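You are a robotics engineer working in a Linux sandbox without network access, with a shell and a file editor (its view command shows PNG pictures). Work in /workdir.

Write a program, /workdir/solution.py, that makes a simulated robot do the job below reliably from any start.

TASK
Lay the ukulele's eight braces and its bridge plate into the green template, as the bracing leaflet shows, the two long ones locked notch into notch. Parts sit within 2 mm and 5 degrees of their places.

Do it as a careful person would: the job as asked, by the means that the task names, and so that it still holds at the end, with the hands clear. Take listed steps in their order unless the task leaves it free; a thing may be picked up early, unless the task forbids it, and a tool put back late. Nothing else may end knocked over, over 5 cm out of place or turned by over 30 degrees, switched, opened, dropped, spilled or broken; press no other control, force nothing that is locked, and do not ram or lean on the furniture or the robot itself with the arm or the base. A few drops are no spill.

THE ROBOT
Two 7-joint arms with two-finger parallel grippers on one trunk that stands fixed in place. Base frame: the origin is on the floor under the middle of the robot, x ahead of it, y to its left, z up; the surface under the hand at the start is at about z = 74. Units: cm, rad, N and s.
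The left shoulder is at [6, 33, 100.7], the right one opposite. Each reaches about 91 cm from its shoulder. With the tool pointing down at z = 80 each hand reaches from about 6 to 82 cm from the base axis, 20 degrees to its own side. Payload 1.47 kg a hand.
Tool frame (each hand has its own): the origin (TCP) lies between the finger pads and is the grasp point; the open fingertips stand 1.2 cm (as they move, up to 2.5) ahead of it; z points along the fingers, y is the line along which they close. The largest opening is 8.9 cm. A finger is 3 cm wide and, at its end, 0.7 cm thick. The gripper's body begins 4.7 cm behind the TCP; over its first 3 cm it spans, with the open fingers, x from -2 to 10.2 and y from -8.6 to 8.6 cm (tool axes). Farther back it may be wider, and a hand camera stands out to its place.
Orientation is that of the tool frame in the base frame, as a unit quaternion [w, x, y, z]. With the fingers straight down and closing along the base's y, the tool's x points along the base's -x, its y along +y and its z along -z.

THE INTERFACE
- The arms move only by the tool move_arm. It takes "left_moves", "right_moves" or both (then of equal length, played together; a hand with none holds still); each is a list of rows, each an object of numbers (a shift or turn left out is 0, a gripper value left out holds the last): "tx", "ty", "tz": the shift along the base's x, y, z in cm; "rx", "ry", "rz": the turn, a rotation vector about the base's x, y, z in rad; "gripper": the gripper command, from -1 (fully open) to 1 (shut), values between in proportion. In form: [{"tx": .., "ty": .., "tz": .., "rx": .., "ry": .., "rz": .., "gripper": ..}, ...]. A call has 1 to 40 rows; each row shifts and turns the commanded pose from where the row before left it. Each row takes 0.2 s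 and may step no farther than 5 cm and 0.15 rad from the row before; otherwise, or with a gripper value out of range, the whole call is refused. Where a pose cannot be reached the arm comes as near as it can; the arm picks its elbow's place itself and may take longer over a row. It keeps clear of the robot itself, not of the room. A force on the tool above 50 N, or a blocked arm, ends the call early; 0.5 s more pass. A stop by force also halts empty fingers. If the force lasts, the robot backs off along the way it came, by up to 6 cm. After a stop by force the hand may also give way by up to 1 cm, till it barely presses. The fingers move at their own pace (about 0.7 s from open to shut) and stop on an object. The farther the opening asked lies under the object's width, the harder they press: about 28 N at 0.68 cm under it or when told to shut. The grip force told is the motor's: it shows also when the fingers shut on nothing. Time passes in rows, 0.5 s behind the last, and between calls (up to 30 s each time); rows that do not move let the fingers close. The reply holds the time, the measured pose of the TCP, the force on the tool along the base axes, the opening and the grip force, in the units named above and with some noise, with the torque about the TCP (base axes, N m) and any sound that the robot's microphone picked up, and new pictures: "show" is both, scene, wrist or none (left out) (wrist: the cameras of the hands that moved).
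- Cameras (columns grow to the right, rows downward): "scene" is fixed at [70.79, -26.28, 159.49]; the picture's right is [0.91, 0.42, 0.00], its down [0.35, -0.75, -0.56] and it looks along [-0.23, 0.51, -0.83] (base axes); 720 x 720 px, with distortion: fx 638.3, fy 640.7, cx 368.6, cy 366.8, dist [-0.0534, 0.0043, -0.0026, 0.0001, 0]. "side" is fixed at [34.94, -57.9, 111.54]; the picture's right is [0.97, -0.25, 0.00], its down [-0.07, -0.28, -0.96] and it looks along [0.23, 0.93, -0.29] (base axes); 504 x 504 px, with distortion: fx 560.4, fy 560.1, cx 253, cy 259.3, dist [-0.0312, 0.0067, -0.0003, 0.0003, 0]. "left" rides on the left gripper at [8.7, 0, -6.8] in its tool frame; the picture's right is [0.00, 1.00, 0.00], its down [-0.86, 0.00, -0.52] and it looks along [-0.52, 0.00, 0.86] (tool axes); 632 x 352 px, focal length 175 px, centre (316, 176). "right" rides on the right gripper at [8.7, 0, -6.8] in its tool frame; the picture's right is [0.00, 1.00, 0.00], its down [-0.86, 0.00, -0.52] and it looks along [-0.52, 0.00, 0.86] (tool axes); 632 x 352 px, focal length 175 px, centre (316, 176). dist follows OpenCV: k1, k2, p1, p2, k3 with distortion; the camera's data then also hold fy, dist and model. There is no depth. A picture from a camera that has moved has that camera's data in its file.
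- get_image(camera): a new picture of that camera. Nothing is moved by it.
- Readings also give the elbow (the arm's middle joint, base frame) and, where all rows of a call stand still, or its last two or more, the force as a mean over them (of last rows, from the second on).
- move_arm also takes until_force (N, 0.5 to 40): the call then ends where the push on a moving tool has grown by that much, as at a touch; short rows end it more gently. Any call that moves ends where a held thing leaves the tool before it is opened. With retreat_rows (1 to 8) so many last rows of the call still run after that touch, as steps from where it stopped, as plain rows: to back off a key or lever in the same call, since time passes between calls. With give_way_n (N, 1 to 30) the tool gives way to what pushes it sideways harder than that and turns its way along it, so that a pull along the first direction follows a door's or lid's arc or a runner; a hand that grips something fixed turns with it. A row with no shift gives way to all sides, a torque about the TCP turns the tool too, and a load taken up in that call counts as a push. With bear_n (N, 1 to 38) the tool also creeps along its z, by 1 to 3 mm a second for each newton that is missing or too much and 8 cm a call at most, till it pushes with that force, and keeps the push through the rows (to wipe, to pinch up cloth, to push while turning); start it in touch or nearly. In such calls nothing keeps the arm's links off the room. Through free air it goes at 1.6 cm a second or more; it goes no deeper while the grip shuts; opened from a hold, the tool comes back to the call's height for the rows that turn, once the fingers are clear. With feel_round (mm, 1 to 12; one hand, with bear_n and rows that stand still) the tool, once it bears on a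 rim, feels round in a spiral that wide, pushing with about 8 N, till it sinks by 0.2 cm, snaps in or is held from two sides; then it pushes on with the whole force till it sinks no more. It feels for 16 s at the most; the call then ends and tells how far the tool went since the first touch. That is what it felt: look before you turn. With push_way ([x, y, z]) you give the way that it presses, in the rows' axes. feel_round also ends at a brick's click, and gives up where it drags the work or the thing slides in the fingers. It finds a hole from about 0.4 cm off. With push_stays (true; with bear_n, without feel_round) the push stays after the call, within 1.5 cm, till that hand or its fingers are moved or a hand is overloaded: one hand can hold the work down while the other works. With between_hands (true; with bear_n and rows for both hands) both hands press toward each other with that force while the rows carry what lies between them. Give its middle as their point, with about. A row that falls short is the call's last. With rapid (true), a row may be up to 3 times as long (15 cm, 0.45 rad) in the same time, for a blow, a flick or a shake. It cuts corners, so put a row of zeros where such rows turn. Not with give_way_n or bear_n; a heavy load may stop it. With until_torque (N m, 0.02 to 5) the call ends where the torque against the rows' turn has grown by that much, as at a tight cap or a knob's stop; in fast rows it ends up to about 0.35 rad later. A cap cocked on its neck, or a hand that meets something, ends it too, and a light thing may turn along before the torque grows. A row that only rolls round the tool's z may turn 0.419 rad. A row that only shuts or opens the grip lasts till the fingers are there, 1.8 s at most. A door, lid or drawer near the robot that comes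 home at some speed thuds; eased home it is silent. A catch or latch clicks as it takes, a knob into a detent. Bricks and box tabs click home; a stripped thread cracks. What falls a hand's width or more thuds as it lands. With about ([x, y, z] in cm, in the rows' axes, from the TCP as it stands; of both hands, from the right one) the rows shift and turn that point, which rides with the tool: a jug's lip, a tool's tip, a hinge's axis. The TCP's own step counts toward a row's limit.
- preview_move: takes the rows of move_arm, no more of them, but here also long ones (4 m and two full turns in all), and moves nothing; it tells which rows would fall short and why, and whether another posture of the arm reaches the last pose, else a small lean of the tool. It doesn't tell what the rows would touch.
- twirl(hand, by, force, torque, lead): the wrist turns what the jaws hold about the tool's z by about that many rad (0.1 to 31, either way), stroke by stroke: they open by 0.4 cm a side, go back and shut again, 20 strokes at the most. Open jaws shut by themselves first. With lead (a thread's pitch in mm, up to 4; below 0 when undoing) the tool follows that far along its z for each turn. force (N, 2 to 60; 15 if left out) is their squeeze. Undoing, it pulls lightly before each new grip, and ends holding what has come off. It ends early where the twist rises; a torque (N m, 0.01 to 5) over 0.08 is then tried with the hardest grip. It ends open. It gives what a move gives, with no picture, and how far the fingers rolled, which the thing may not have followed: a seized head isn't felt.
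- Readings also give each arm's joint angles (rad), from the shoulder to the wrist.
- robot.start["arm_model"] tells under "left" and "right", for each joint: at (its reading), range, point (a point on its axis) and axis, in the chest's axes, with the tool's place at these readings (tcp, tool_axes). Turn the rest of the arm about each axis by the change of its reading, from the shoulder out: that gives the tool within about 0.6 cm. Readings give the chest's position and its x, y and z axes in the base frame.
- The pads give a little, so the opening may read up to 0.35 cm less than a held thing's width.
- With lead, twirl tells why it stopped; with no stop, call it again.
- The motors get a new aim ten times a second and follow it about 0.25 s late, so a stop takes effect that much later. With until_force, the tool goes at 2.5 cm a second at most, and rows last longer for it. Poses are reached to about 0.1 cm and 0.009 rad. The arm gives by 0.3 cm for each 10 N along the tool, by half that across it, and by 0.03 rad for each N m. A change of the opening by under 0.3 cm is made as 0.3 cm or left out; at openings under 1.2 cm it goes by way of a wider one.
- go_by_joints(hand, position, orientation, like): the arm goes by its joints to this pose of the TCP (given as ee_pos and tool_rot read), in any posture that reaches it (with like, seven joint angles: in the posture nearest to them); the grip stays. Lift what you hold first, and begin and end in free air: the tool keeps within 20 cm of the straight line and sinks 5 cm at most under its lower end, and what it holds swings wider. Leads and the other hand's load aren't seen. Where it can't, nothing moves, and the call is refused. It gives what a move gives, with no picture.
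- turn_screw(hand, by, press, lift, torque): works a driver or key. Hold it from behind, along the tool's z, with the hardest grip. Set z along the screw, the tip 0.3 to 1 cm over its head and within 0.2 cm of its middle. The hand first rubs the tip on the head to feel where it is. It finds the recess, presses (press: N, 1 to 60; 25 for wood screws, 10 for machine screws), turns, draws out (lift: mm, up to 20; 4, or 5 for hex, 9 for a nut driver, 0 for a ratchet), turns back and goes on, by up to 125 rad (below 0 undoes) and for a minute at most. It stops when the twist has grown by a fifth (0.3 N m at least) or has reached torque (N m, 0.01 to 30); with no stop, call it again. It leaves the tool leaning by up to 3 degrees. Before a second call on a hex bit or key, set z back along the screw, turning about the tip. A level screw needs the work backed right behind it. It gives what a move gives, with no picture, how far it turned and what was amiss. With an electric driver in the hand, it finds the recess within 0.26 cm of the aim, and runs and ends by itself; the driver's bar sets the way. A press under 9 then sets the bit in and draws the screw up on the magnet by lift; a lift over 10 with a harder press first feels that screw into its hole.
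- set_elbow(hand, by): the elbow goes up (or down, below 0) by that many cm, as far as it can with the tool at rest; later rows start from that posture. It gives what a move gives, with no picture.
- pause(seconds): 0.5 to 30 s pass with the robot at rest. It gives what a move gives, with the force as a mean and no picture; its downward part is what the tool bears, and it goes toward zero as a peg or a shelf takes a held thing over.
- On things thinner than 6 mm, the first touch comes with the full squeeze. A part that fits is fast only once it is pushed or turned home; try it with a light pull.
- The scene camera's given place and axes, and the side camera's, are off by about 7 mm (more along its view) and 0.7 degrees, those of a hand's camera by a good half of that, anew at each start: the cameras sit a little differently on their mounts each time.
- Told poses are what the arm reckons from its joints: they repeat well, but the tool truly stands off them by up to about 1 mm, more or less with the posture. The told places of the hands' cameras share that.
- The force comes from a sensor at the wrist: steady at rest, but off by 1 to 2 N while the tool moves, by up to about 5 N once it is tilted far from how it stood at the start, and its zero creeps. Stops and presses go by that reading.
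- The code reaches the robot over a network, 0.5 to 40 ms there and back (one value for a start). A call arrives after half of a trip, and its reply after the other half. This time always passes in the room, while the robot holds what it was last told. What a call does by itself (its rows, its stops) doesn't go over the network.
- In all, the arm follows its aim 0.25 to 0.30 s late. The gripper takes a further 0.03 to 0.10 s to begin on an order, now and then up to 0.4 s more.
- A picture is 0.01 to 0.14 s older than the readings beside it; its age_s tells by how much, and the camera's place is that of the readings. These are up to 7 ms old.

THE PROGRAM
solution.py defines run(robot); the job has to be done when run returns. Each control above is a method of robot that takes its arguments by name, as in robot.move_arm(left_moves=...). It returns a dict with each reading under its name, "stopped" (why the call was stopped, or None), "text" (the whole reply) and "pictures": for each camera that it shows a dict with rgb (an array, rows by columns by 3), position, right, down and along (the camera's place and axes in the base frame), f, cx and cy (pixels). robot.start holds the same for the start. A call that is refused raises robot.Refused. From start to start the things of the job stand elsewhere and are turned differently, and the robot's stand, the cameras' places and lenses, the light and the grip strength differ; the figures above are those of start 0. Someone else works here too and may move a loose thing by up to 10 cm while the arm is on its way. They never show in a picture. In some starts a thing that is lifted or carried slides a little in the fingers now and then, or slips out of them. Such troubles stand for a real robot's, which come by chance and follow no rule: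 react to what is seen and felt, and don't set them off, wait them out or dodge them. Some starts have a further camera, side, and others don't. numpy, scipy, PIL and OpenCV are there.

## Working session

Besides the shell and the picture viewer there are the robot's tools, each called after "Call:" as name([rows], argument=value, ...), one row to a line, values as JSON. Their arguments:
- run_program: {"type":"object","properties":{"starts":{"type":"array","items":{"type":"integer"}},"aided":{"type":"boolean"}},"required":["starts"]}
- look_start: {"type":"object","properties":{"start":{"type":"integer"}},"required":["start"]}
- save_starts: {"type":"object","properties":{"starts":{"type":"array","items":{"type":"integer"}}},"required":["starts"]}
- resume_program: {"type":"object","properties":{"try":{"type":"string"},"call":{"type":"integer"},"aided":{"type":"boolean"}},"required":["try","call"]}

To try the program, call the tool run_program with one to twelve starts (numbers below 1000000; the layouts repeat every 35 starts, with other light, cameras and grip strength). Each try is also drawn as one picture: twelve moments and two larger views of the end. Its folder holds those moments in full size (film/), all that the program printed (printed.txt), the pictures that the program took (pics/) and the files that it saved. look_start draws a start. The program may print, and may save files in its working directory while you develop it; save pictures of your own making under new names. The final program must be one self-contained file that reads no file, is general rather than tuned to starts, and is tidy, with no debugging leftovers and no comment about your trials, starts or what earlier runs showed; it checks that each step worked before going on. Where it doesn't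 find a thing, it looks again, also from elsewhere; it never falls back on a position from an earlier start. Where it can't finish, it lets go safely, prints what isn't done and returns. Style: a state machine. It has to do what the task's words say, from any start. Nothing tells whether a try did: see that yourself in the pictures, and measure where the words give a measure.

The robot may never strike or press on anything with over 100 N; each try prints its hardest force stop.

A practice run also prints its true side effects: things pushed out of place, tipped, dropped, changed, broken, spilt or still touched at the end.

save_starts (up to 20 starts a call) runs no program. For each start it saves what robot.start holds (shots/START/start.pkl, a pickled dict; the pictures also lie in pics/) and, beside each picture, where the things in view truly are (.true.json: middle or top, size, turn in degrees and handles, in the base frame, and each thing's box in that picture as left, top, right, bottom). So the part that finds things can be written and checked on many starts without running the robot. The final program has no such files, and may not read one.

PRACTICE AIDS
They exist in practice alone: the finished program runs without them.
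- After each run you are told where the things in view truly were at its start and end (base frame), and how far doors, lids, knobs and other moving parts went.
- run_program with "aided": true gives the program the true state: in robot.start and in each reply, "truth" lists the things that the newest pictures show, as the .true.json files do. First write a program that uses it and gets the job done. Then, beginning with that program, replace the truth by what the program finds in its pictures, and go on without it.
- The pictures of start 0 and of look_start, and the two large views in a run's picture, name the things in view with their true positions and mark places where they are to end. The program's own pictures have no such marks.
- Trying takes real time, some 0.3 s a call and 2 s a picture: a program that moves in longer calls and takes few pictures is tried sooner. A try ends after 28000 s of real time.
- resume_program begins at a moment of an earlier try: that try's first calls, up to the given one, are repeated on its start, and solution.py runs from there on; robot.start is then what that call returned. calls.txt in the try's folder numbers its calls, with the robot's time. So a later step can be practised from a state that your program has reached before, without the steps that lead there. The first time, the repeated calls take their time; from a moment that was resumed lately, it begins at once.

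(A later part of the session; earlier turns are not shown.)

```bash
cd /workdir && cat src/e_parts.py; cat w/lib.py w/sum.py w/tr.py w/calls.py; cat src/x_drag.py
```

```text
# ---------------------------------------------------------------- finding the parts

@lru_cache(None)
def edges_of(kind):
    """Points on a part's edges: places, tangents, and the normals of the two faces that meet there."""
    if kind.short_side or kind is REST:
        shape, depths, axes = kind.corners(), (0.0, kind.height), np.eye(3)
    else:
        s = kind.length / 2 - kind.scallop * np.linspace(0, 1, 4)
        s = np.r_[s, -s[::-1]]
        shape = np.vstack([[[s[-1], 0], [s[0], 0]], np.stack([s, kind.standing.top(s)], 1)])
        depths, axes = (-kind.width / 2, kind.width / 2), np.eye(3)[[0, 2, 1]]
        if kind.toppled:
            shape, depths, axes = shape - [0.0, kind.width / 2], (0.0, kind.height), np.eye(3)
    p, n = rim(shape, 0.22, 0.1)
    pieces = [(flat(p, depth), np.cross(UP, flat(n)), flat(n), np.tile(UP * side, (len(p), 1)))
              for depth, side in zip(depths, (-1, 1))]
    sides = flat(np.roll(shape, -1, axis=0) - shape)
    normals = np.cross(sides, UP) / np.linalg.norm(sides, axis=1)[:, None]
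    for share in np.linspace(0.25, 0.75, 6):
        pieces.append((flat(shape, depths[0] + share * (depths[1] - depths[0])), np.tile(UP, (len(shape), 1)),
                       normals, np.roll(normals, 1, axis=0)))
    return tuple(np.vstack(column) @ axes for column in zip(*pieces))


@dataclass(eq=False)
class Part:
    """A thing as seen. Its frame has the origin in the middle of the underside and x along it."""
    kind: Kind
    frame: Frame
    score: float = 0.0         # the share of its outline that the picture bears out
    ends: tuple = (None, None)  # the same for each end, where in view
    notch_known: bool = False
    stray: bool = False        # fallen where it may not lie flat on the table

    def certainty(self, ends_needed):
        ends = sorted((end for end in self.ends if end is not None), reverse=True)
        ends += [0.0] * (ends_needed - len(ends))
        return self.score * (0.5 + 0.5 * min(ends, default=1.0))

    @property
    def middle(self):
        return self.frame.out(UP * self.kind.height / 2)

    def points(self):
        return self.frame.out(edges_of(self.kind)[0])

    def distance(self, points):
        """How far points are from the part; below 0 within it."""
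        x, y, z = np.moveaxis(self.frame.into(points), -1, 0)
        if self.kind is REST:
            beside = np.maximum(np.abs(np.abs(x) - 2.0) - 0.7, np.abs(y) - REST.width / 2)
        else:
            beside = outside(self.kind.corners(), np.stack([x, y], -1))
        return np.maximum(beside, np.maximum(z - self.kind.top(x), -z))

    def half_turned(self):
        return replace(self, frame=self.frame.half_turned())


def tint(view, kind):
    """High on the part, 0 on the table and below 0 on the template, in light and in shade."""
    r, g, b = np.moveaxis(view.rgb, -1, 0)
    return (1.5 * (r - 1.6 * g + 0.6 * b) if kind is PLATE else r - b) / (r + b + 25)


def outline(view, part, top_face):
    """The part's outline in a view, or that of its top face: its own points, their pixels and outward normals."""
    p, tangents, n1, n2 = edges_of(part.kind)
    way = part.frame.into(view.camera.origin) - p
    way /= np.linalg.norm(way, axis=1)[:, None]
    facing1, facing2 = np.sum(way * n1, 1) > 0, np.sum(way * n2, 1) > 0
    keep = outer = facing1 != facing2
    away = n1 + n2
    if top_face:
        up1, up2 = n1 @ part.frame.axes[2] > 0.6, n2 @ part.frame.axes[2] > 0.6
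        keep = (up1 != up2) & np.where(up1, facing1, facing2)
        away = np.where(outer[:, None], away, np.where(up1[:, None], n2, n1))
    keep = keep & (np.abs(np.sum(way * tangents, 1)) < 0.93) & (np.sum(n1 * n2, 1) < 0.7)
    turned = part.frame.axes.T
    pixels, m, _ = picture_normals(view, part.frame.out(p[keep]), away[keep] @ turned, tangents[keep] @ turned)
    return p[keep], pixels, m


def fit_outline(views, masks, part, spread, reaches, by_colour):
    """Moves a part's model onto its coloured outline, or onto the rim of its bright top face or dark body."""
    colours, dark = [tint(view, part.kind) for view in views], part.kind is PLATE
    bleed = 0.7 if by_colour else 0.0            # pixels by which colour runs over an edge
    x = np.zeros(7)
    for reach in reaches:
        guess, edges = replace(part, frame=part.frame.nudged(x[:6])), []
        for view, colour, mask in zip(views, colours, masks):
            p, pixels, m = outline(view, guess, not (by_colour or dark))
            if not len(p):
                continue
            image = colour if by_colour else -view.rgb[..., 1] if dark else view.rgb[..., 0]
            offset, step = edge_steps(image, pixels + bleed * m, m, reach)
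            found = pixels + (offset[:, None] + bleed) * m
            within, beyond = (sample(image, (found + d * m)[None])[0] for d in (-1.5, 2.0))
            if by_colour:
                plain = (step > 0.02) & (within > 0.06) & (beyond < 0.6 * within)
            else:
                plain = within - beyond > 0.15 * np.maximum(np.abs(within), np.abs(beyond))
                inward = np.array([1.5, 2.5, 3.5] if dark else [1.5])[:, None, None]
                plain &= sample(colour, found - inward * m).mean(0) > 0.02
            seen = view.sees(pixels[None])[0] & (sample(mask, (pixels + 1.5 * m)[None])[0] > 0.99)
            edges.append((view, p[seen], found[seen], m[seen], plain[seen]))
        if sum(len(edge[1]) for edge in edges) < 10:
            return replace(part, score=0.0)
        plain = np.concatenate([edge[4] for edge in edges])

        def residuals(x):
            frame = part.frame.nudged(x[:6])
            return plain * (bleed + x[6] + np.concatenate([np.sum((view.project(frame.out(p)) - q) * m, 1)
                                                           for view, p, q, m, _ in edges]))

        x = solve(residuals, x, np.r_[spread, 0.15], reach / 3)
    along = np.concatenate([edge[1][:, 0] for edge in edges]) / (part.kind.length / 2)
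    tip = 0.7 if part.kind is PLATE else 0.995
    agrees = plain & (np.abs(residuals(x)) < np.where(np.abs(along) > tip, 2.0, 1.1))
    ends = [float(agrees[where].mean()) if where.sum() > 1 else None for where in (along > tip, along < -tip)]
    score = agrees.mean() * min(1.0, 1.8 - abs(x[6]))
    return replace(part, frame=part.frame.nudged(x[:6]), score=float(score), ends=tuple(ends))


def fit_part(views, part, spread, reaches, masks=None):
    """The better of the fits by brightness and by colour. spread is in the part's own axes."""
    masks = masks or [view.clear for view in views]
    fit = fit_outline(views, masks, part, spread, reaches, False)
    if fit.certainty(0) > 0.8:
        return fit
    return max(fit, fit_outline(views, masks, part, spread, reaches, True), key=lambda one: one.certainty(0))


ON_A_LEVEL = np.array([0.5, 0.5, 1e-4, 1e-5, 1e-5, 0.1])


def rosewood(red, yellow):
    return (red > 0.15) & (yellow < 0.72 * red)


def blobs(view, mask, z):
    """Wood-coloured patches within the mask: (reddish, middle, yaw, length) of each."""
    x, y, height = view.camera.origin - z * UP
    plan = Plan(x - 1.4 * height, x + 1.4 * height, y - 1.4 * height, y + 1.4 * height, z, 0.125)
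    pixels = view.project(plan.points)
    seen = sample(mask, pixels) > 0.99
    colours = cv2.GaussianBlur(sample(view.rgb, pixels), (0, 0), 1.0)
    red, yellow = hues(colours)
    bright = cv2.morphologyEx(np.log(colours[..., 0] + 6), cv2.MORPH_TOPHAT, np.ones((17, 17), np.uint8))
    plate = seen & rosewood(red, yellow)
    plate = cv2.morphologyEx(plate.astype(np.uint8), cv2.MORPH_OPEN, np.ones((4, 4), np.uint8))
    wood = ((yellow > 0.18) & (red + yellow > 0.3)) | ((bright > 0.25) & (yellow > 0.06))
    wood &= seen & (yellow < 0.9) & (cv2.dilate(plate, np.ones((19, 19), np.uint8)) == 0)
    tops = cv2.morphologyEx((wood & (bright > 0.25)).astype(np.uint8), cv2.MORPH_CLOSE, np.ones((3, 3), np.uint8))
    for reddish, patches in ((True, plate), (False, wood.astype(np.uint8)), (False, tops)):
        for contour in cv2.findContours(patches, cv2.RETR_EXTERNAL, cv2.CHAIN_APPROX_NONE)[0]:
            middle, size, angle = cv2.minAreaRect(contour)
            yaw = rad(angle) + (np.pi / 2 if size[1] > size[0] else 0)
            if cv2.contourArea(contour) * plan.cell ** 2 > 0.8:
                yield reddish, plan.place(middle), yaw, max(size) * plan.cell


def notch_side(view, part, notch):
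    """Evidence, in a view from the side, for a notch toward the part's -x (above 0) or +x (below 0)."""
    line, image = np.array([0.0, 0.0, part.kind.height]), np.log(view.rgb[..., 0] + 6)
    if notch == "under":
        side = np.sign(part.frame.into(view.camera.origin)[1])
        line, image = np.array([0.0, side * part.kind.width / 2, 0.4]), 5 * tint(view, part.kind)
    along = np.arange(-1.2, 1.21, 0.1)
    pixels = view.project(part.frame.out(line + np.add.outer([NOTCH_AT, -NOTCH_AT], along)[..., None] * [1, 0, 0]))
    if not view.sees(pixels).all():
        return 0.0
    values = sample(image, pixels)
    beside = np.minimum(values[:, along < -0.65].mean(1), values[:, along > 0.65].mean(1))
    dips = beside - np.sort(values[:, np.abs(along) < 0.45])[:, :4].mean(1)
    return float(max(dips[0], 0) - max(dips[1], 0))


def overlap(a, b):
    """Whether two parts, seen from above, claim the same ground."""
    def spine(part):
        return part.frame.out(np.linspace(-0.45, 0.45, 40)[:, None] * [part.kind.length, 0, 0])
    return min(outside(one.kind.corners(), one.frame.into(spine(other))).min() for one, other in ((a, b), (b, a))) < 0.1


def rest_under(view, plate):
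    """Whether the pale bars of the rest stick out from under the plate."""
    bars = np.array([(x, y, 0.0) for x in np.linspace(-3.2, 3.2, 33) for y in (-1.65, 1.65)])
    yellow = hues(sample(view.rgb, view.project(plate.frame.out(bars))[None])[0])[1]
    return (yellow > 0.17).mean() > 0.15


def ways_round(kind):
    """The yaws at which a part's outline differs."""
    return (0.0, np.pi) if kind.short_side or kind.toppled else (0.0,)


def find_parts(views, room, kinds):
    """The parts that lie flat on the table, as far as the views show them."""
    found = []
    for view in views:
        mask, here = room.table_mask(view), []
        for reddish, middle, yaw, length in blobs(view, mask, room.table + 0.6):
            if any(part.certainty(2) > 0.85 and part.distance(at(middle, room.table + 0.2)) < 1.0 for part in here):
                continue
            for kind in kinds:
                if reddish != (kind is PLATE) or not -1.0 - 1.5 * reddish < length - kind.length < 1.6:
                    continue
                for z, way in product((0.0, REST.height)[:1 + reddish], ways_round(kind)):
                    guess = Part(kind, Frame.level(middle, room.table + z, yaw + way))
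                    part = fit_part([view], guess, ON_A_LEVEL, (5, 3, 2), [mask])
                    if not reddish or rest_under(view, part) == (z > 0):
                        here.append(part)
        found += [(part.certainty(2) - 0.01 * np.linalg.norm((part.middle - view.camera.origin)[:2]), part)
                  for part in here if part.certainty(2) > (0.5 if part.kind is PLATE else 0.72)]
    parts = []
    for _, part in sorted(found, key=lambda entry: -entry[0]):
        if not any(overlap(part, other) for other in parts):
            parts.append(part)
    return parts


def without_marks(view, template):
    """The same view, less the template's pale slots and the pale band round it."""
    marks = np.zeros(view.clear.shape, np.uint8)
    for slot in SLOTS:
        marks |= view.covered(template.out(np.vstack([flat(slot.corners(), z) for z in (0.0, -SLOT_DEPTH)])))
    radii = np.r_[TEMPLATE_EDGE, TEMPLATE_EDGE[-2::-1]]
    edge = radii[:, None] * unit(rad(np.arange(90, 451, 10))).T
    for a, b in zip(edge, edge[1:]):
        out = (b - a)[::-1] * [1, -1] / np.linalg.norm(b - a)
        marks |= view.covered(template.out(flat(np.array([a - 0.1 * out, b - 0.1 * out, a + 0.7 * out, b + 0.7 * out]), -0.3)))
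    view = copy(view)
    view.clear = view.clear * (1 - cv2.dilate(marks, np.ones((4, 4), np.uint8)))
    return view


def unexplained(view, room, kind, things):
    """The same view, less all that is known to be there and could be taken for such a part."""
    view = view.without(things)
    view.clear = room.table_mask(view, and_board=True)
    return view if kind is PLATE else without_marks(view, room.template)


def likely_places(views, kind, place, reach, heights):
    """Scores and level frames on a part's top at which the views agree on a strip of its colour."""
    x, y, cell = *place[:2], 0.15
    size, found = int(kind.length / cell / 2) + 12, []
    for z in heights:
        plan, votes = Plan(x - reach, x + reach, y - reach, y + reach, z, cell), 0.0
        for view in views:
            pixels = view.project(plan.points)
            colours = cv2.GaussianBlur(sample(view.rgb, pixels), (0, 0), 0.7)
            red, yellow = hues(colours)
            bright = cv2.morphologyEx(np.log(colours[..., 1] + 6), cv2.MORPH_TOPHAT, np.ones((23, 23), np.uint8))
            fits = rosewood(red, yellow) if kind is PLATE else (bright > 0.18) & (yellow > 0.12)
            votes = votes + view.sees(pixels) * (fits - 0.3)
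        votes = np.pad(votes / len(views), size).astype(np.float32)
        for yaw in np.arange(0, np.pi, 0.5 / kind.length):
            pattern = np.zeros((2 * size + 1, 2 * size + 1), np.float32)
            for length, value in ((kind.length + 3, -0.5), (kind.length, 1.0)):
                corners = replace(kind, length=length, short_side=0.0).corners() @ about_z(yaw)[:2, :2].T / cell + size
                cv2.fillConvexPoly(pattern, (corners * 16).round().astype(np.int32), value, shift=4)
            _, score, _, where = cv2.minMaxLoc(cv2.matchTemplate(votes, pattern / np.float32((pattern > 0).sum()), cv2.TM_CCORR))
            found.append((score, Frame.level(plan.place(where), z, yaw)))
    best = []
    for score, frame in sorted(found, key=lambda entry: -entry[0]):
        if score > 0.1 and all(np.linalg.norm(frame.origin - other.origin) > 0.5
                               or abs(wrap(frame.yaw - other.yaw, np.pi)) > 0.3 for _, other in best):
            best.append((score, frame))
    return best[:4]


def find_stray(views, room, kind, place, things):
    """A part near that place, also where it lies at a slant, on the board or on other parts; None if unseen."""
    views, fits = [unexplained(view, room, kind, things) for view in views], []
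    for _, top in likely_places(views, kind, place, 9.0 + kind.length / 2, room.table + np.arange(0.6, 4.5, 0.6)):
        for posture in postures(kind):
            for way in ways_round(posture):
                guess = Part(posture, top.nudged([0, 0, -posture.height, 0, 0, way]))
                fits.append(fit_part(views, guess, np.array([0.5, 0.5, 0.6, 0.1, 0.12, 0.1]), (8, 5, 3, 2, 2)))
    best = max(fits, key=lambda part: part.certainty(1), default=None)
    if best is None or best.certainty(1) < 0.45:
        return None
    if best.frame.origin[2] < room.table + 0.4:
        level = replace(best, frame=Frame.level(best.frame.origin, room.table, best.frame.yaw))
        level = fit_part(views, level, ON_A_LEVEL, (3, 2))
        if level.score > best.score - 0.1:
            return level
    return replace(best, stray=True)

import sys,time,pickle,glob,os
sys.path.insert(0,'/workdir/w')
exec(''.join(open(f).read() for f in sorted(glob.glob('/workdir/src/[a-k]_*.py')) if not f.endswith('dev_log.py')))
np.set_printoptions(linewidth=200,precision=3,suppress=True)
class Rb: pass
def load(run):
    log=pickle.load(open(f'/workdir/runs/{run}/log.pkl','rb'))
    r=Rb(); r.start=log[0][2]; return log,{'left':Arm(r,'left'),'right':Arm(r,'right')}
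def views(log,arms,tags=None):
    out=[]
    for i,(n,k,o,tag) in enumerate(log):
        for h in o.get('pictures',{}):
            if h in arms and (tags is None or tag in tags):
                arms[h].read(o); v=View(arms[h]); v.tag=tag; v.index=i; v.truth=o.get('truth'); out.append(v)
    return out
def montage(ims,cols,path='/workdir/w/a.png'):
    H=max(i.shape[0] for i in ims);W=max(i.shape[1] for i in ims)
    ims=[np.pad(np.clip(i,0,255).astype(np.uint8),((0,H-i.shape[0]),(0,W-i.shape[1]),(0,0))) for i in ims]
    while len(ims)%cols: ims.append(ims[0]*0)
    cv2.imwrite(path,np.vstack([np.hstack(ims[i:i+cols]) for i in range(0,len(ims),cols)])[:,:,::-1])
KN={k.name:k for k in (LOWER,UPPER,NECK,TRANSVERSE,PLATE,LONG_TONE,SHORT_TONE,FINGER,REST)}
KN.update({k+' lying':postures(v)[-1] for k,v in list(KN.items())})
def moment(run,i,_c={}):
    """view, room, and beliefs at call i"""
    if run not in _c: _c.clear(); _c[run]=(load(run),pickle.load(open(f'/workdir/runs/{run}/snap.pkl','rb')))
    (log,A),S=_c[run]; s=S[i]; m=Rb(); pt=lambda p: p and Part(KN[p[0]],Frame(*p[1]))
    for h,a in A.items(): a.camera_error,a.white_balance=S[max(S)]['cam'][h]; a.read(log[i][2])
    hs=[h for h in log[i][2].get('pictures',{}) if h in A]; m.view=View(A[hs[0]]) if hs else None
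    e=S[max(S)]; m.room=Room(Frame(*e['template']),e['room'][0],Frame(*e['room'][1])); m.part,m.held=pt(s['part']),pt(s['held'])
    m.seat=s['seat'] and Frame(*s['seat']); m.slot=None if s['slot'] is None else SLOTS[s['slot']]; m.loose=[pt(p) for p in s['loose']]; m.laid={SLOTS[k]:pt(p) for k,p in s['laid'].items()}; m.rest=pt(s.get('rest')); m.reply=log[i][2]; m.log=log
    return m
def shots(run,tag):
    log=pickle.load(open(f'/workdir/runs/{run}/log.pkl','rb')); return [i for i,l in enumerate(log) if l[3]==tag and any(h in l[2].get('pictures',{}) for h in('left','right'))]
def draw(v,parts,k=3,pad=25,gain=1.2):
    im=cv2.resize(np.clip(v.rgb*gain*(.6+.4*v.clear[...,None]),0,255).astype(np.uint8),None,fx=k,fy=k,interpolation=cv2.INTER_CUBIC); Q=[]
    for p,c in zip(parts,[(255,0,0),(0,80,255),(255,0,255)]*9):
        q=outline(v,p,p.kind is not PLATE)[1]; Q.append(q)
        for a in q: cv2.circle(im,tuple(((a+.5)*k).astype(int)),0,c,-1)
    Q=np.vstack(Q); lo=np.clip(Q.min(0)-pad,0,None); hi=Q.max(0)+pad
    return im[int(lo[1]*k):int(hi[1]*k),int(lo[0]*k):int(hi[0]*k)]
# short account of runs: only what is unusual
import sys,glob,re
for d in sorted(glob.glob(f'/workdir/runs/{sys.argv[1]}_*'),key=lambda d:int(d.split('start')[1])):
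    t=open(d+'/dev.txt').read(); print('==',d.split('/')[-1])
    t=re.sub(r'notch [-\d. ]+\n','',t)
    t=re.sub(r'SEEN [a-z ]{8} (-?0\.[012] ){3}yaw-?[012] tilt 0; ','',t)
    t=re.sub(r'HELD [a-z ]{8} (-?0\.[012] ){3}yaw-?[012] tilt [0-3]\n','',t)
    t=re.sub(r'off \[ ?-?0\.[0-4]? +-?0\.[0-4]? ?\] (0\.[7-9]\d?|1\.0) ','',t)
    t=re.sub(r'down \[( *-?0\.([01]\d?)? *){3}\] ','',t)
    t=re.sub(r'aside \[( *-?0\.([01]\d?)? *){3}\] ','',t)
    t=re.sub(r'([ABRD] [-\d. ]+F[-\d,]+ \| )+PRESS -?0\.0\d\n','ok ',t)
    t=re.sub(r'INSPECT [a-z ]{5} (0\.[7-9]\d?|1\.0) \[( *-?0\.([012]\d?)? *){3}\] -?0\.\d\n','i',t)
    L=re.sub(r'\n+','\n',t).strip().split('\n'); n=int(sys.argv[2]) if len(sys.argv)>2 else 16
    print('\n'.join(l[:330] for l in L[:n])+('\n...%d more'%(len(L)-n))*(len(L)>n))
import pickle,sys
log=pickle.load(open(f'/workdir/runs/{sys.argv[1]}/log.pkl','rb')); last={}
for i in range(int(sys.argv[2]),min(len(log),int(sys.argv[3]))):
    for t in log[i][2].get('truth',[]):
        if any(a in t['name'] for a in sys.argv[4:]):
            s=(t['centre'],t['yaw'],t['tilt']); k=(t['name'],str(s))
            if k not in last: print(i,log[i][3],t['name'],*s)
            last[k]=1
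import pickle,sys,numpy as np
log=pickle.load(open(f'/workdir/runs/{sys.argv[1]}/log.pkl','rb'))
for i in range(int(sys.argv[2]),min(len(log),int(sys.argv[3])+1)):
    n,k,o,t=log[i]; h='right' if ('right_moves' in k or k.get('hand')=='right') else 'left'
    rows=k.get(h+'_moves',[]); d=[round(sum(r.get(a,0) for r in rows),2) for a in('tx','ty','tz')]
    print(i,t,n[:2],h[0],o['time'],d,o[h+'_ee_pos'],'o',o[h+'_opening'],'f',o[h+'_ft_force'],*( [np.round(o[h+'_joint angles'],2).tolist()] if len(sys.argv)>4 else []),(o.get('stopped') or '')[24:70])
_ns = Job.next_slot
def _exp(self):
    Job.next_slot = _ns
    arm = self.use('left'); arm.set_opening(0.0)
    def true(name, near):
        arm.send([{}], show='wrist')
        T = [t for t in arm.reply['truth'] if t['name'] == name]
        return min(T, key=lambda t: np.linalg.norm(np.array(t['centre'][:2]) - near[:2]))
    for kind, near, L in ((LONG_TONE, np.array([38.6, 8.3]), ((0, 5, 6, 0, 1, .4), (0, 5, 6, 4, 1, .4), (0, 10, 6, 4, 1, .3), (0, 10, 6, 4, 3, .3), (0, 15, 6, 4, 1, .3), (0, 10, 6, 4, 1, .8), (0, 10, 6, 4, 1, .15), (90, 5, 1.5, 0, 1, .4))),
                          (FINGER, np.array([53., 1.1]), ((0, 10, 4, 4, 2, .3), (0, 10, 4, 4, 2, .3), (90, 5, 1.5, 0, 1, .4)))):
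        self.travel((at(near, 84), np.pi, (0., 0.)))
        sgn = 1
        for ang, N, D, pre, n, step in L:
            t = true(kind.name, near); c = np.array(t['centre']); y = rad(t['yaw']); y = y if np.sin(y) > 0 else y + np.pi
            if t['tilt'] > 20: break
            yaw, tilt = y, (0., 0.); R = attitude(yaw, tilt)
            p = at(c, self.room.table + kind.height) - R[:, 2] * tip_ahead(0.)
            self.travel((p + 1.5 * UP, yaw, tilt)); arm.move((p + 0.8 * UP,)); arm.feel(-1.5 * UP); z0 = arm.p[2]
            sgn = -sgn; d = flat(sgn * D * unit(y + rad(ang)))
            for _ in range(n): arm.move(*[(arm.aim,)] * pre, (arm.aim + d / n,), step=step, **bearing(N))
            F = arm.force.copy(); z1 = arm.p[2]
            arm.shift(4 * UP); near = c + d; t2 = true(kind.name, near); e = (np.array(t2['centre']) - c)
            print(kind.name[:4], ang, N, D, pre, n, step, 'moved %.1f' % (e @ d / D), 'dyaw', t2['yaw'] - t['yaw'], 'tilt', t2['tilt'], 'z %.2f %.2f' % (z0 - p[2], z1 - p[2]), 'mu %.2f' % (np.linalg.norm(F[:2]) / F[2]))
            near = np.array(t2['centre'])
    keep = [SLOTS[5], SLOTS[7], SLOTS[8]]
    def ns(self):
        self.part, self.room.shunned = None, ()
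        if self.doubtful:
            self.slot = self.doubtful.pop(0); return self.press
        self.slot = next((slot for slot in keep if slot not in self.laid), None)
        return self.find_part if self.slot else None
    Job.next_slot = ns
    return self.next_slot
Job.next_slot = _exp
```

```bash
cd /workdir && ls runs | tail -30 && python3 w/sum.py 021 30
```

```text
014_start4
014_start5
014_start7
015_start1
015_start10
015_start22
015_start7
016_start1
016_start10
016_start22
016_start7
017_start3
017_start30
017_start8
018_start3
019_start3
020_start2
020_start27
020_start30
020_start32
020_start6
020_start8
021_start10
021_start12
021_start13
021_start15
021_start2
021_start27
021_start8
021_start9
== 021_start2
ok ok ok ok off [-0.1  0. ] 0.67 ok ok ok 
> 193 set_aside finger bra down [-0.2  -0.16 -0.05] A -0.56 -0.02 0.32 F0,1,-1 | B -0.60 0.03 0.33 F0,-0,0 | R -0.68 0.07 0.24 F0,-0,3 | 
> 217 withdraw finger bra 
> 218 set_aside finger bra PRESS 0.02
PRESS -0.02
ok 
> 264 set_aside finger bra ok INSPECT finge 1.0 [ 0.03 -0.08 -0.06] 1.0
iiiiiiii
== 021_start8
ok ok 
> 81 drag neck brace N9.3 n9.2 DRAG [1.3 1.5 0. ] [ 1.4  1.4 -0. ] [-2.64 -2.73  9.23]
ok ok 
> 135 set_aside bridge pla STOP 136 set_aside stopped in row 5 (right hand): the held thing left the tool; the commanded pose is now the measured one
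> 136 dropped bridge pla 
> 138 lost bridge pla TRUE [53.8, -8.2, 74.7] 160.0 171 FOUND   [53.9 -8.1 74.2] -110 0 0.85 
off [ 0. -0.] 0.67 SEEN bridge p 0.1 -0.0 0.5 yaw0 tilt 171; ok ok 
> 183 search None ok 
> 230 set_aside finger bra ok ok iiiiiiiii
== 021_start9
SEEN lower cr -0.3 0.2 -0.1 yaw0 tilt 0; 
> 39 set_aside lower cros ok ok ok ok off [-0.   0.2] 0.51 SEEN bridge p -0.0 -0.3 -0.0 yaw-1 tilt 0; 
> 143 set_aside bridge pla ok ok ok ok 
> 241 set_aside finger bra ok iiiiiiiii
== 021_start10
ok ok ok ok SEEN bridge p 0.3 -0.1 -0.1 yaw0 tilt 0; 
> 123 set_aside bridge pla ok ok ok ok 
> 216 set_aside finger bra ok iiiiiiiii
== 021_start12
> 41 set_aside lower cros ok ok ok ok ok ok ok 
> 198 set_aside finger bra ok SEEN finger b -0.0 0.3 -0.0 yaw1 tilt 0; 
> 234 set_aside finger bra ok iiiiiiiii
== 021_start13
> 36 set_aside lower cros STOP 37 set_aside stopped in row 11 (left hand): the held thing left the tool; the commanded pose is now the measured one
> 37 dropped lower cros 
> 39 lost lower cros TRUE [45.3, 53.1, 74.3] 171.0 90 FOUND   [67.  60.  74.6] 10 0 1.0 FOUND  lying [45.2 53.  74.2] -9 0 0.87 
SEEN lower cr 0.2 0.1 0.1 yaw0 tilt 90; 
> 48 hand_over lower cros MET True 0.7 [-0.05 -0.41  0.56] time: 136.8
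left_ee_pos: [40.58, 1.9, 81.47]
left_tool_rot: [0.381, 0.924, 0.0, 0.001]
left_ft_force: [0.0, -0.6, -0.3]
left_mean force: [0.26, -0.55,
> 60 set_aside lower cros REFUSED approach go_by_joints it found no way there; nothing moved
ok A -0.57 -0.21 2.14 F0,0,1 | 
> 111 withdraw upper cros 
> 112 set_aside upper cros PRESS -0.06
A -0.54 -0.21 1.99 F1,-0,1 | 
> 134 withdraw upper cros 
> 135 set_aside upper cros PRESS -0.07
ok 
> 170 drag neck brace N9.8 n8.4 DRAG [-0.3  1.   0. ] [ 0.   0.7 -0.1] [ 0.73 -3.49  8.39]
ok ok 
> 226 set_aside bridge pla STOP 240 lay_plate stopped in row 2 (left hand): the held thing left the tool; the commanded pose is now the measured one
> 240 dropped bridge pla PRESS 0.09
ok ok 
> 303 set_aside finger bra ok SEEN finger b 0.0 -0.3 0.1 yaw1 tilt 0; ok iiiiINSPECT bridg 0.08 [ 0.51  0.01 -0.04] 0.3
iiiiPRESS 0.33
SEEN bridge p -0.1 -0.7 0.0 yaw1 tilt 12; STOP 368 take stopped in row 2 (left hand): the held thing left the tool; the commanded pose is now the measured one
WRONG WIDTH 0.0
> 369 missed bridge pla 
> 370 lost bridge pla TRUE [62.0, 25.0, 76.1] -90.0 0 FOUND stray  [62.  24.9 76.3] -1 15 0.78 
SEEN bridge p 0.0 0.0 -0.3 yaw1 tilt 0; down [0.04 0.01 1.09] 
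> 380 missed bridge pla 
...27 more
== 021_start15
STOP 38 take stopped in row 2 (left hand): the arm was blocked; the commanded pose is now the measured one
down [ 0.04 -0.11  3.35] 
> 39 missed lower cros 
> 40 lost lower cros TRUE [66.3, 58.8, 74.7] 11.0 0 FOUND   [66.3 58.7 74.8] 12 0 1.0 FOUND   [59.6 53.9 74.8] 4 0 1.0 
STOP 44 approach stopped in row 18 (left hand): the arm was blocked; the commanded pose is now the measured one
NOT ARRIVED [65.44 58.05 81.86] (array([65.36210486, 58.52013431, 81.53714228]), 3.3462638400036884, (0.0, 0.0)) time: 105.0
left_ee_pos: [65.44, 58.05, 81.86]
left_tool_rot: [0.0, 0.995, 0.098, -0.002]
left_ft_force: [0.1, -0.4, 0.2]
left_ft_torque: [0.03, 0.01, 0.0]
left_opening: 1.47
left_grasp_force: 0.1
lef
A -0.66 0.21 0.52 F0,-0,1 | 
> 57 withdraw lower cros 
> 58 set_aside lower cros A -0.58 0.08 0.48 F-0,-0,1 | 
> 75 withdraw lower cros 
> 76 set_aside lower cros ok ok ok ok ok ok ok 
> 234 set_aside finger bra ok 
> 269 set_aside finger bra ok iiiiiiiii
== 021_start27
SEEN lower cr 0.3 0.0 -0.0 yaw0 tilt 0; ok ok ok ok ok ok ok 
> 204 set_aside finger bra NOT ARRIVED [41.57 28.41 90.23] (array([ 42., -42.,  95.]), np.float64(-1.5707963267948966), (0.0, 0.0)) time: 409.3
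left_ee_pos: [55.93, 40.66, 91.99]
left_tool_rot: [0.005, 0.71, 0.704, 0.007]
left_ft_force: [-0.1, -0.3, 0.3]
left_ft_torque: [0.04, 0.0, -0.01]
left_opening: 0.0
left_grasp_force: 22.6
l
ok 
> 241 set_aside finger bra ok iiiiiiiii
```

```bash
cd /workdir && python3 w/calls.py 021_start13 103 113; python3 w/calls.py 021_start13 128 136;  python3 w/calls.py 021_start13 148 166; python3 w/tr.py 021_start13 85 170 upper; echo; python3 w/calls.py 021_start15 51 59;  python3 w/calls.py 021_start15 70 77; python3 w/calls.py 021_start15 86 98; python3 w/tr.py 021_start15 30 110 lower; grep -o "A [-0-9. ]*F[^P]*" runs/021_start1[35]/dev.txt | cut -c1-220
```

```text
103 take mo l 235.9 [0.0, 0.0, -2.4] [67.35, 60.18, 76.91] o 1.89 f [-0.1, 0.0, 0.3] 
104 take mo l 237.0 [0, 0, 0] [67.35, 60.18, 76.89] o 0.7 f [0.0, -0.1, 0.2] 
105 take mo l 238.0 [0.0, 0.0, 2.0] [67.37, 60.18, 78.95] o 0.67 f [0.1, -0.3, 0.0] 
106 align mo l 243.6 [-7.3, -31.26, 3.03] [60.12, 28.94, 81.93] o 0.67 f [0.3, 0.1, 0.3] 
107 lock mo l 244.9 [0.35, -0.19, -0.43] [60.46, 28.77, 81.57] o 0.67 f [-0.7, -0.2, 0.2] 
108 lock mo l 245.7 [-0.03, -0.06, -0.3] [60.4, 28.73, 81.25] o 0.67 f [-0.5, -0.3, 0.3] 
109 lock mo l 247.7 [0.0, 0.0, -2.93] [60.4, 28.7, 80.74] o 0.67 f [-0.3, -0.4, 1.1] and): the force on the tool changed by as much
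110 lock mo l 248.5 [0.0, 0.0, -0.15] [60.43, 28.7, 80.65] o 0.7 f [-0.6, 0.1, 3.2] 
111 lock mo l 250.8 [0.49, -0.5, -0.0] [60.83, 28.2, 80.51] o 0.7 f [-2.5, 0.3, 0.7] 
112 withdraw mo l 253.2 [0.0, 0.0, 2.5] [60.87, 28.12, 83.09] o 0.7 f [-0.1, -0.3, 0.1] 
113 set_aside mo l 254.2 [0.0, 0.0, 0.53] [60.85, 28.16, 83.6] o 0.67 f [-0.3, -0.3, -0.2] 
128 take mo l 281.0 [0.0, 0.0, 2.0] [41.53, 19.13, 78.88] o 0.67 f [0.5, -0.2, 0.4] 
129 align mo l 283.4 [18.43, 9.6, 3.0] [59.99, 28.7, 81.88] o 0.67 f [0.2, -0.1, 0.2] 
130 lock mo l 284.6 [0.35, -0.18, -0.44] [60.38, 28.59, 81.43] o 0.67 f [-0.4, -0.7, 0.7] 
131 lock mo l 285.4 [-0.03, 0.05, -0.3] [60.24, 28.62, 81.12] o 0.67 f [-0.4, -0.3, 0.6] 
132 lock mo l 287.5 [0.0, 0.0, -2.93] [60.31, 28.62, 80.54] o 0.67 f [-0.6, -0.4, 0.7] and): the force on the tool changed by as much
133 lock mo l 288.2 [0.0, 0.0, -0.15] [60.32, 28.63, 80.51] o 0.67 f [-0.3, -0.1, 2.1] 
134 lock mo l 290.6 [0.49, -0.5, -0.0] [60.68, 28.15, 80.36] o 0.7 f [-1.7, 0.3, 0.6] 
135 withdraw mo l 293.0 [0.0, 0.0, 2.5] [60.75, 28.03, 82.97] o 0.67 f [-0.4, -0.6, 0.0] 
136 set_aside mo l 294.1 [0.0, 0.0, 0.58] [60.71, 28.05, 83.55] o 0.67 f [-0.4, -0.4, 0.2] 
148 take mo l 314.9 [-0.05, -0.03, -2.1] [41.51, 19.26, 79.34] o 1.89 f [0.1, -0.2, 0.5] 
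149 take mo l 316.5 [0.0, 0.0, -2.4] [41.51, 19.28, 77.01] o 1.89 f [0.0, -0.2, 0.7] 
150 take mo l 317.7 [0, 0, 0] [41.5, 19.28, 77.01] o 0.67 f [0.1, -0.2, 0.9] 
151 take mo l 318.6 [0.0, 0.0, 2.0] [41.48, 19.32, 78.95] o 0.67 f [0.1, 0.0, 0.4] 
152 align mo l 321.0 [18.47, 9.49, 3.15] [60.0, 28.84, 82.12] o 0.67 f [-0.2, -0.6, 0.4] 
153 lock mo l 322.2 [0.36, -0.22, -0.44] [60.34, 28.66, 81.65] o 0.67 f [-0.6, -0.2, 0.5] 
154 lock mo l 323.0 [0.02, -0.05, -0.3] [60.4, 28.48, 81.38] o 0.67 f [-0.3, -0.4, 0.3] 
155 lock mo l 325.2 [0.0, 0.0, -2.93] [60.4, 28.56, 80.7] o 0.67 f [0.0, -0.4, 1.4] and): the force on the tool changed by as much
156 lock mo l 326.0 [0.0, 0.0, -0.15] [60.41, 28.56, 80.67] o 0.67 f [0.3, -0.3, 2.6] 
157 lock mo l 328.6 [0.49, -0.5, -0.0] [60.73, 28.14, 80.5] o 0.7 f [-1.5, 0.1, 0.6] and): the force on the tool changed by as much
158 lock mo l 331.4 [-0.58, 0.58, -0.05] [60.15, 28.71, 80.48] o 0.7 f [-0.5, -0.1, 0.5] 
159 lock mo l 334.2 [-1.07, -1.05, -0.0] [59.66, 28.23, 80.52] o 0.7 f [0.4, 0.8, 0.2] hand): the force on the tool changed by as muc
160 lock mo l 337.0 [0.23, 0.23, -0.8] [59.9, 28.47, 79.69] o 0.67 f [-0.4, 2.7, 2.2] 
161 lock mo l 339.2 [0.12, 0.12, -0.44] [60.02, 28.6, 79.3] o 0.67 f [-1.0, 1.4, 3.2] 
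162 lock mo l 341.3 [0.08, 0.08, -0.35] [60.04, 28.69, 78.84] o 0.7 f [-0.7, 2.4, 1.6] 
163 lock mo l 342.9 [0.03, 0.03, 0.0] [60.05, 28.7, 78.8] o 0.7 f [-3.7, 2.6, 7.1] 
164 release mo l 344.5 [0, 0, 0] [60.04, 28.7, 78.8] o 1.44 f [0.0, -0.4, 0.6] 
165 release mo l 345.7 [0.0, 0.0, 4.5] [60.15, 28.68, 82.97] o 1.44 f [0.5, 0.1, 0.4] 
166 press mo l 347.4 [1.73, 1.95, -1.19] [61.85, 30.61, 81.81] o 0.0 f [0.2, -0.1, 0.7] 
85 insert upper cross brace [67.0, 60.2, 74.7] 11.0 0
104 take upper cross brace [67.0, 60.2, 74.8] 10.0 0
105 take upper cross brace [67.0, 60.2, 76.8] 10.0 0
106 align upper cross brace [60.4, 29.3, 79.8] -136.0 1
107 lock upper cross brace [60.7, 29.7, 79.5] -137.0 15
108 lock upper cross brace [60.6, 29.6, 79.2] -137.0 15
109 lock upper cross brace [60.6, 29.6, 78.7] -137.0 15
110 lock upper cross brace [60.7, 29.6, 78.6] -137.0 14
111 lock upper cross brace [61.1, 29.1, 78.5] -137.0 14
112 withdraw upper cross brace [61.1, 29.0, 81.1] -137.0 15
113 set_aside upper cross brace [61.1, 29.0, 81.6] -137.0 15
114 set_aside upper cross brace [61.0, 29.1, 81.5] -137.0 15
115 set_aside upper cross brace [41.7, 19.8, 76.7] -107.0 0
116 set_aside upper cross brace [41.8, 19.8, 75.6] -107.0 0
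117 set_aside upper cross brace [41.8, 19.8, 74.8] -107.0 0
118 set_aside upper cross brace [41.9, 19.8, 74.7] -107.0 0
128 take upper cross brace [41.8, 19.8, 76.8] -107.0 0
129 align upper cross brace [60.5, 29.2, 79.8] -135.0 0
130 lock upper cross brace [60.9, 29.6, 79.5] -136.0 15
131 lock upper cross brace [60.7, 29.7, 79.2] -136.0 15
132 lock upper cross brace [60.8, 29.6, 78.7] -136.0 15
133 lock upper cross brace [60.8, 29.6, 78.6] -136.0 15
134 lock upper cross brace [61.2, 29.2, 78.5] -137.0 15
135 withdraw upper cross brace [61.2, 29.1, 81.1] -136.0 15
136 set_aside upper cross brace [61.2, 29.1, 81.6] -136.0 15
137 set_aside upper cross brace [61.1, 29.2, 81.5] -137.0 15
138 set_aside upper cross brace [41.8, 20.0, 76.7] -107.0 0
139 set_aside upper cross brace [41.8, 19.9, 75.6] -107.0 0
140 set_aside upper cross brace [41.8, 19.9, 74.8] -107.0 0
141 set_aside upper cross brace [41.8, 19.9, 74.7] -107.0 0
151 take upper cross brace [41.7, 19.9, 76.7] -107.0 0
152 align upper cross brace [60.5, 29.3, 79.9] -135.0 0
153 lock upper cross brace [60.8, 29.7, 79.6] -137.0 15
154 lock upper cross brace [60.9, 29.6, 79.3] -137.0 15
155 lock upper cross brace [60.8, 29.6, 78.7] -137.0 15
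156 lock upper cross brace [60.9, 29.6, 78.6] -137.0 15
158 lock upper cross brace [60.9, 29.5, 78.4] -136.0 9
159 lock upper cross brace [60.5, 29.0, 78.4] -136.0 10
160 lock upper cross brace [60.5, 29.1, 77.5] -135.0 5
161 lock upper cross brace [60.6, 29.2, 77.1] -136.0 2
162 lock upper cross brace [60.6, 29.2, 76.6] -135.0 0
164 release upper cross brace [60.5, 29.2, 76.6] -135.0 0
168 press upper cross brace [60.6, 29.2, 76.6] -135.0 1

51 take mo l 117.7 [0, 0, 0] [65.36, 58.57, 77.0] o 0.71 f [0.3, 0.0, 0.5] 
52 take mo l 118.6 [0.0, 0.0, 2.0] [65.34, 58.57, 79.04] o 0.71 f [-0.1, -0.1, -0.3] 
53 align mo l 121.6 [-2.67, -33.64, 3.02] [62.67, 24.89, 82.05] o 0.69 f [-0.2, -0.1, 0.0] 
54 insert mo l 122.6 [-0.66, 0.09, -1.79] [62.05, 24.96, 80.22] o 0.69 f [0.6, -0.2, 0.5] 
55 insert mo l 123.4 [0.01, 0.03, -0.3] [62.03, 25.09, 79.92] o 0.69 f [0.1, 0.1, 0.4] 
56 insert mo l 125.1 [0.0, 0.0, -1.42] [62.02, 25.05, 79.36] o 0.69 f [0.0, -0.4, 0.8] and): the force on the tool changed by as much
57 insert mo l 127.9 [-0.56, -0.57, 0.0] [61.51, 24.48, 79.33] o 0.71 f [1.6, 0.4, 2.5] 
58 withdraw mo l 130.3 [0.0, 0.0, 2.5] [61.43, 24.52, 81.69] o 0.71 f [0.2, -0.3, 0.5] 
59 set_aside mo l 132.7 [-19.74, -0.19, -2.83] [41.67, 24.26, 78.95] o 0.69 f [0.0, -0.2, 0.5] 
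70 align go l 151.8 [0, 0, 0] [42.07, 23.22, 82.23] o 0.71 f [-0.1, -0.3, 0.2] 
71 align mo l 154.0 [21.5, 0.9, -0.08] [63.56, 24.12, 82.15] o 0.71 f [-0.2, -0.1, 0.0] 
72 insert mo l 154.9 [-0.67, 0.08, -1.82] [62.9, 24.29, 80.29] o 0.71 f [-0.2, 0.3, 0.2] 
73 insert mo l 155.7 [-0.02, -0.09, -0.3] [62.78, 24.13, 80.01] o 0.71 f [-0.1, -0.5, 0.3] 
74 insert mo l 157.7 [0.0, 0.0, -1.42] [62.82, 24.11, 79.37] o 0.71 f [-0.4, -0.2, 0.6] and): the force on the tool changed by as much
75 insert mo l 160.4 [-0.56, -0.57, 0.0] [62.4, 23.64, 79.36] o 0.71 f [0.4, 1.7, 3.6] 
76 withdraw mo l 162.8 [0.0, 0.0, 2.5] [62.29, 23.59, 81.66] o 0.69 f [0.2, -0.4, 0.0] 
77 set_aside mo l 165.9 [-20.31, -0.44, -2.79] [42.0, 23.15, 78.99] o 0.69 f [-0.2, 0.1, 0.4] 
86 take mo l 178.8 [0.0, 0.0, 2.0] [42.08, 23.25, 79.03] o 0.69 f [-0.1, 0.1, 0.3] 
87 align mo l 181.2 [21.32, 0.86, 3.1] [63.36, 24.04, 82.13] o 0.69 f [-0.1, -0.1, 0.3] 
88 insert mo l 182.2 [-0.67, 0.08, -1.82] [62.69, 24.16, 80.31] o 0.69 f [-0.3, 0.1, 0.2] 
89 insert mo l 183.1 [0.15, 0.06, -0.3] [62.81, 24.19, 79.98] o 0.69 f [0.0, -0.3, 0.4] 
90 insert mo l 184.9 [0.0, 0.0, -1.42] [62.84, 24.19, 79.55] o 0.69 f [-0.4, -0.2, 1.0] and): the force on the tool changed by as much
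91 insert mo l 187.4 [-0.56, -0.57, 0.0] [62.62, 24.02, 79.27] o 0.69 f [1.5, 0.4, 1.1] hand): the force on the tool changed by as muc
92 insert mo l 190.2 [0.47, 0.48, 0.06] [63.11, 24.45, 79.13] o 0.69 f [0.5, 0.3, 5.3] 
93 insert mo l 193.4 [1.08, -1.05, 0.0] [63.61, 23.96, 79.17] o 0.69 f [-0.4, 0.2, 1.4] hand): the force on the tool changed by as muc
94 insert mo l 194.9 [-0.08, 0.08, -0.22] [63.61, 24.07, 78.92] o 0.69 f [-2.3, 1.0, 7.4] 
95 release mo l 196.5 [0, 0, 0] [63.61, 24.07, 78.92] o 1.4 f [0.0, 0.3, 0.2] 
96 release mo l 197.7 [0.0, 0.0, 4.5] [63.55, 24.01, 83.03] o 1.4 f [0.1, 0.1, 0.6] 
97 press mo l 199.9 [0.99, -0.91, -1.18] [64.55, 23.17, 81.82] o 0.0 f [-0.1, 0.0, 0.3] 
98 press mo l 201.1 [-0.01, -0.02, -1.29] [64.53, 23.02, 80.56] o 0.0 f [0.0, -0.2, 0.2] 
30 find_notch lower cross brace [66.3, 58.8, 74.7] 11.0 0
51 take lower cross brace [66.3, 58.8, 74.8] 11.0 0
52 take lower cross brace [66.3, 58.8, 76.8] 11.0 0
53 align lower cross brace [63.4, 24.2, 79.8] -44.0 0
54 insert lower cross brace [63.0, 24.7, 78.0] -44.0 12
55 insert lower cross brace [63.0, 24.8, 77.7] -44.0 12
56 insert lower cross brace [63.0, 24.7, 77.2] -44.0 12
57 insert lower cross brace [62.5, 24.2, 77.1] -44.0 12
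58 withdraw lower cross brace [62.4, 24.2, 79.5] -44.0 12
59 set_aside lower cross brace [41.9, 23.3, 76.7] -74.0 0
60 set_aside lower cross brace [42.0, 23.3, 75.6] -74.0 0
61 set_aside lower cross brace [42.0, 23.3, 74.8] -74.0 0
62 set_aside lower cross brace [42.0, 23.3, 74.7] -74.0 0
67 take lower cross brace [41.9, 23.3, 74.8] -73.0 1
68 take lower cross brace [41.9, 23.3, 76.7] -73.0 1
69 align lower cross brace [41.9, 23.3, 80.0] -73.0 1
70 align lower cross brace [42.0, 23.4, 79.9] -73.0 1
71 align lower cross brace [63.4, 24.3, 79.9] -44.0 1
72 insert lower cross brace [63.0, 24.8, 78.1] -44.0 12
73 insert lower cross brace [62.9, 24.7, 77.8] -44.0 12
74 insert lower cross brace [63.0, 24.7, 77.1] -44.0 12
75 insert lower cross brace [62.6, 24.2, 77.1] -43.0 12
76 withdraw lower cross brace [62.4, 24.1, 79.4] -44.0 12
77 set_aside lower cross brace [41.9, 23.4, 76.7] -74.0 1
78 set_aside lower cross brace [41.9, 23.4, 75.5] -74.0 1
79 set_aside lower cross brace [42.0, 23.4, 74.8] -74.0 0
80 set_aside lower cross brace [42.1, 23.4, 74.7] -74.0 0
86 take lower cross brace [42.0, 23.4, 76.7] -74.0 0
87 align lower cross brace [63.2, 24.2, 79.8] -45.0 1
88 insert lower cross brace [62.8, 24.7, 78.0] -44.0 11
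89 insert lower cross brace [63.0, 24.8, 77.7] -44.0 11
90 insert lower cross brace [63.0, 24.7, 77.3] -44.0 11
91 insert lower cross brace [62.8, 24.6, 77.0] -44.0 12
92 insert lower cross brace [63.0, 24.7, 76.8] -45.0 1
93 insert lower cross brace [63.5, 24.2, 76.8] -45.0 1
94 insert lower cross brace [63.5, 24.3, 76.6] -45.0 0
95 release lower cross brace [63.5, 24.2, 76.6] -45.0 0
runs/021_start13/dev.txt:A -0.51 0.19 0.17 F0,-0,0 | B -0.55 0.08 0.15 F0,0,1 | R -0.53 0.09 0.06 F0,-1,4 | D 0.02 0.09 -0.13 F0,-0,1 | R 0.04 0.10 -0.16 F-2,-3,8 | 
runs/021_start13/dev.txt:A -0.57 -0.21 2.14 F0,0,1 | 
runs/021_start13/dev.txt:A -0.54 -0.21 1.99 F1,-0,1 | 
runs/021_start13/dev.txt:A -0.59 -0.13 2.01 F0,0,1 | B -0.54 0.40 1.81 F1,-1,1 | R -0.52 0.19 1.73 F0,-0,1 | D 0.16 0.19 1.77 F-1,-0,0 | R 0.09 0.19 0.86 F-1,-2,2 | R 0.04 0.18 0.43 F-1,-2,3 | R 0.07 0.11 -0.05 F-1,-2,2 
runs/021_start13/dev.txt:A -0.59 -0.17 0.55 F0,-0,1 | B -0.58 0.13 0.47 F0,-1,2 | R -0.55 0.05 0.18 F-2,-2,4 | D -0.12 0.08 0.22 F-0,-1,1 | R -0.08 0.04 0.11 F-4,-2,7 | 
runs/021_start13/dev.txt:A -0.55 -0.07 0.56 F-0,-0,1 | B -0.58 0.13 0.44 F1,-1,2 | R -0.52 0.06 0.22 F-1,-2,2 | D -0.07 0.08 0.20 F0,-1,2 | R -0.09 0.04 -0.04 F-2,-1,6 | 
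runs/021_start13/dev.txt:A -0.65 -0.14 0.50 F0,0,1 | B -0.67 0.08 0.21 F1,-1,1 | R -0.63 0.08 0.13 F-1,-1,4 | D 0.26 0.06 0.12 F-1,0,2 | R 0.30 0.06 -0.08 F-3,-0,6 | 
runs/021_start13/dev.txt:A -0.53 -0.16 0.49 F0,0,1 | B -0.57 0.14 0.38 F0,-5,3 | R -0.55 0.11 0.15 F1,-5,2 | D 0.27 0.10 0.12 F-1,-1,2 | R 0.29 0.07 -0.08 F-1,-1,6 | 
runs/021_start13/dev.txt:A -0.63 -0.13 0.48 F-0,0,1 | B -0.63 0.04 0.26 F0,-1,1 | R -0.65 0.06 0.21 F0,1,4 | D 0.01 -0.02 0.12 F-1,1,2 | R 0.00 0.04 -0.05 F1,-1,6 | 
runs/021_start13/dev.txt:A -0.58 -0.15 0.52 F0,0,1 | B -0.59 0.08 0.32 F1,-0,1 | R -0.59 0.05 0.29 F1,-1,4 | D 0.21 -0.02 0.19 F-0,1,0 | R 0.24 0.00 -0.01 F-1,-0,6 | 
runs/021_start15/dev.txt:A -0.66 0.21 0.52 F0,-0,1 | 
runs/021_start15/dev.txt:A -0.58 0.08 0.48 F-0,-0,1 | 
runs/021_start15/dev.txt:A -0.58 0.18 0.64 F-0,-0,1 | B -0.61 -0.07 0.37 F1,1,1 | R -0.53 -0.03 0.16 F-0,0,4 | D 0.16 -0.03 0.20 F-0,-0,1 | R 0.15 0.04 -0.05 F-2,-0,6 | 
runs/021_start15/dev.txt:A -0.54 -0.11 1.63 F0,0,2 | B -0.52 0.06 1.58 F0,-1,3 | R -0.56 -0.15 1.50 F0,-0,3 | D 0.14 -0.11 1.46 F0,-1,4 | R -0.04 -0.16 0.56 F-1,-1,3 | R -0.04 -0.14 0.34 F0,0,0 | R 0.06 -0.08 -0.05 F1,1,
runs/021_start15/dev.txt:A -0.59 -0.24 0.55 F-0,0,1 | B -0.54 0.09 0.25 F-1,-1,0 | R -0.47 0.11 0.16 F1,-1,3 | D 0.19 0.04 0.21 F-0,0,1 | R 0.21 0.06 -0.05 F-3,-1,6 | 
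runs/021_start15/dev.txt:A -0.67 -0.14 0.50 F-0,-0,1 | B -0.62 0.15 0.29 F0,-1,1 | R -0.54 0.15 0.15 F0,-1,4 | D 0.19 0.12 0.17 F-0,0,1 | R 0.20 0.12 -0.08 F-2,-0,6 | 
runs/021_start15/dev.txt:A -0.05 -0.65 0.41 F0,-0,1 | 
runs/021_start15/dev.txt:A -0.63 -0.16 0.33 F0,0,0 | B -0.58 0.02 0.20 F-0,-1,1 | R -0.48 0.03 0.14 F-1,-0,4 | D -0.09 -0.00 0.17 F-0,-0,1 | R -0.08 0.02 -0.07 F-5,0,7 | 
runs/021_start15/dev.txt:A -0.63 -0.08 0.24 F0,-0,1 | B -0.62 0.02 0.26 F0,-1,1 | R -0.61 0.03 0.16 F0,-1,4 | D -0.21 0.02 0.19 F-0,-0,1 | R -0.17 0.01 -0.05 F-4,0,6 | 
runs/021_start15/dev.txt:A -0.59 -0.15 0.46 F0,1,2 | B -0.65 0.01 0.27 F0,-0,1 | R -0.68 0.02 0.23 F1,-0,4 | D 0.11 0.01 0.10 F-4,0,2 | R 0.14 0.04 -0.07 F-0,-2,7 | 
runs/021_start15/dev.txt:A -0.70 -0.12 0.50 F0,-0,1 | B -0.70 0.05 0.24 F0,-2,1 | R -0.67 0.07 0.17 F1,-1,5 | D -0.11 0.08 0.13 F-0,-1,1 | R -0.08 0.09 -0.05 F-3,-2,6 | 
```

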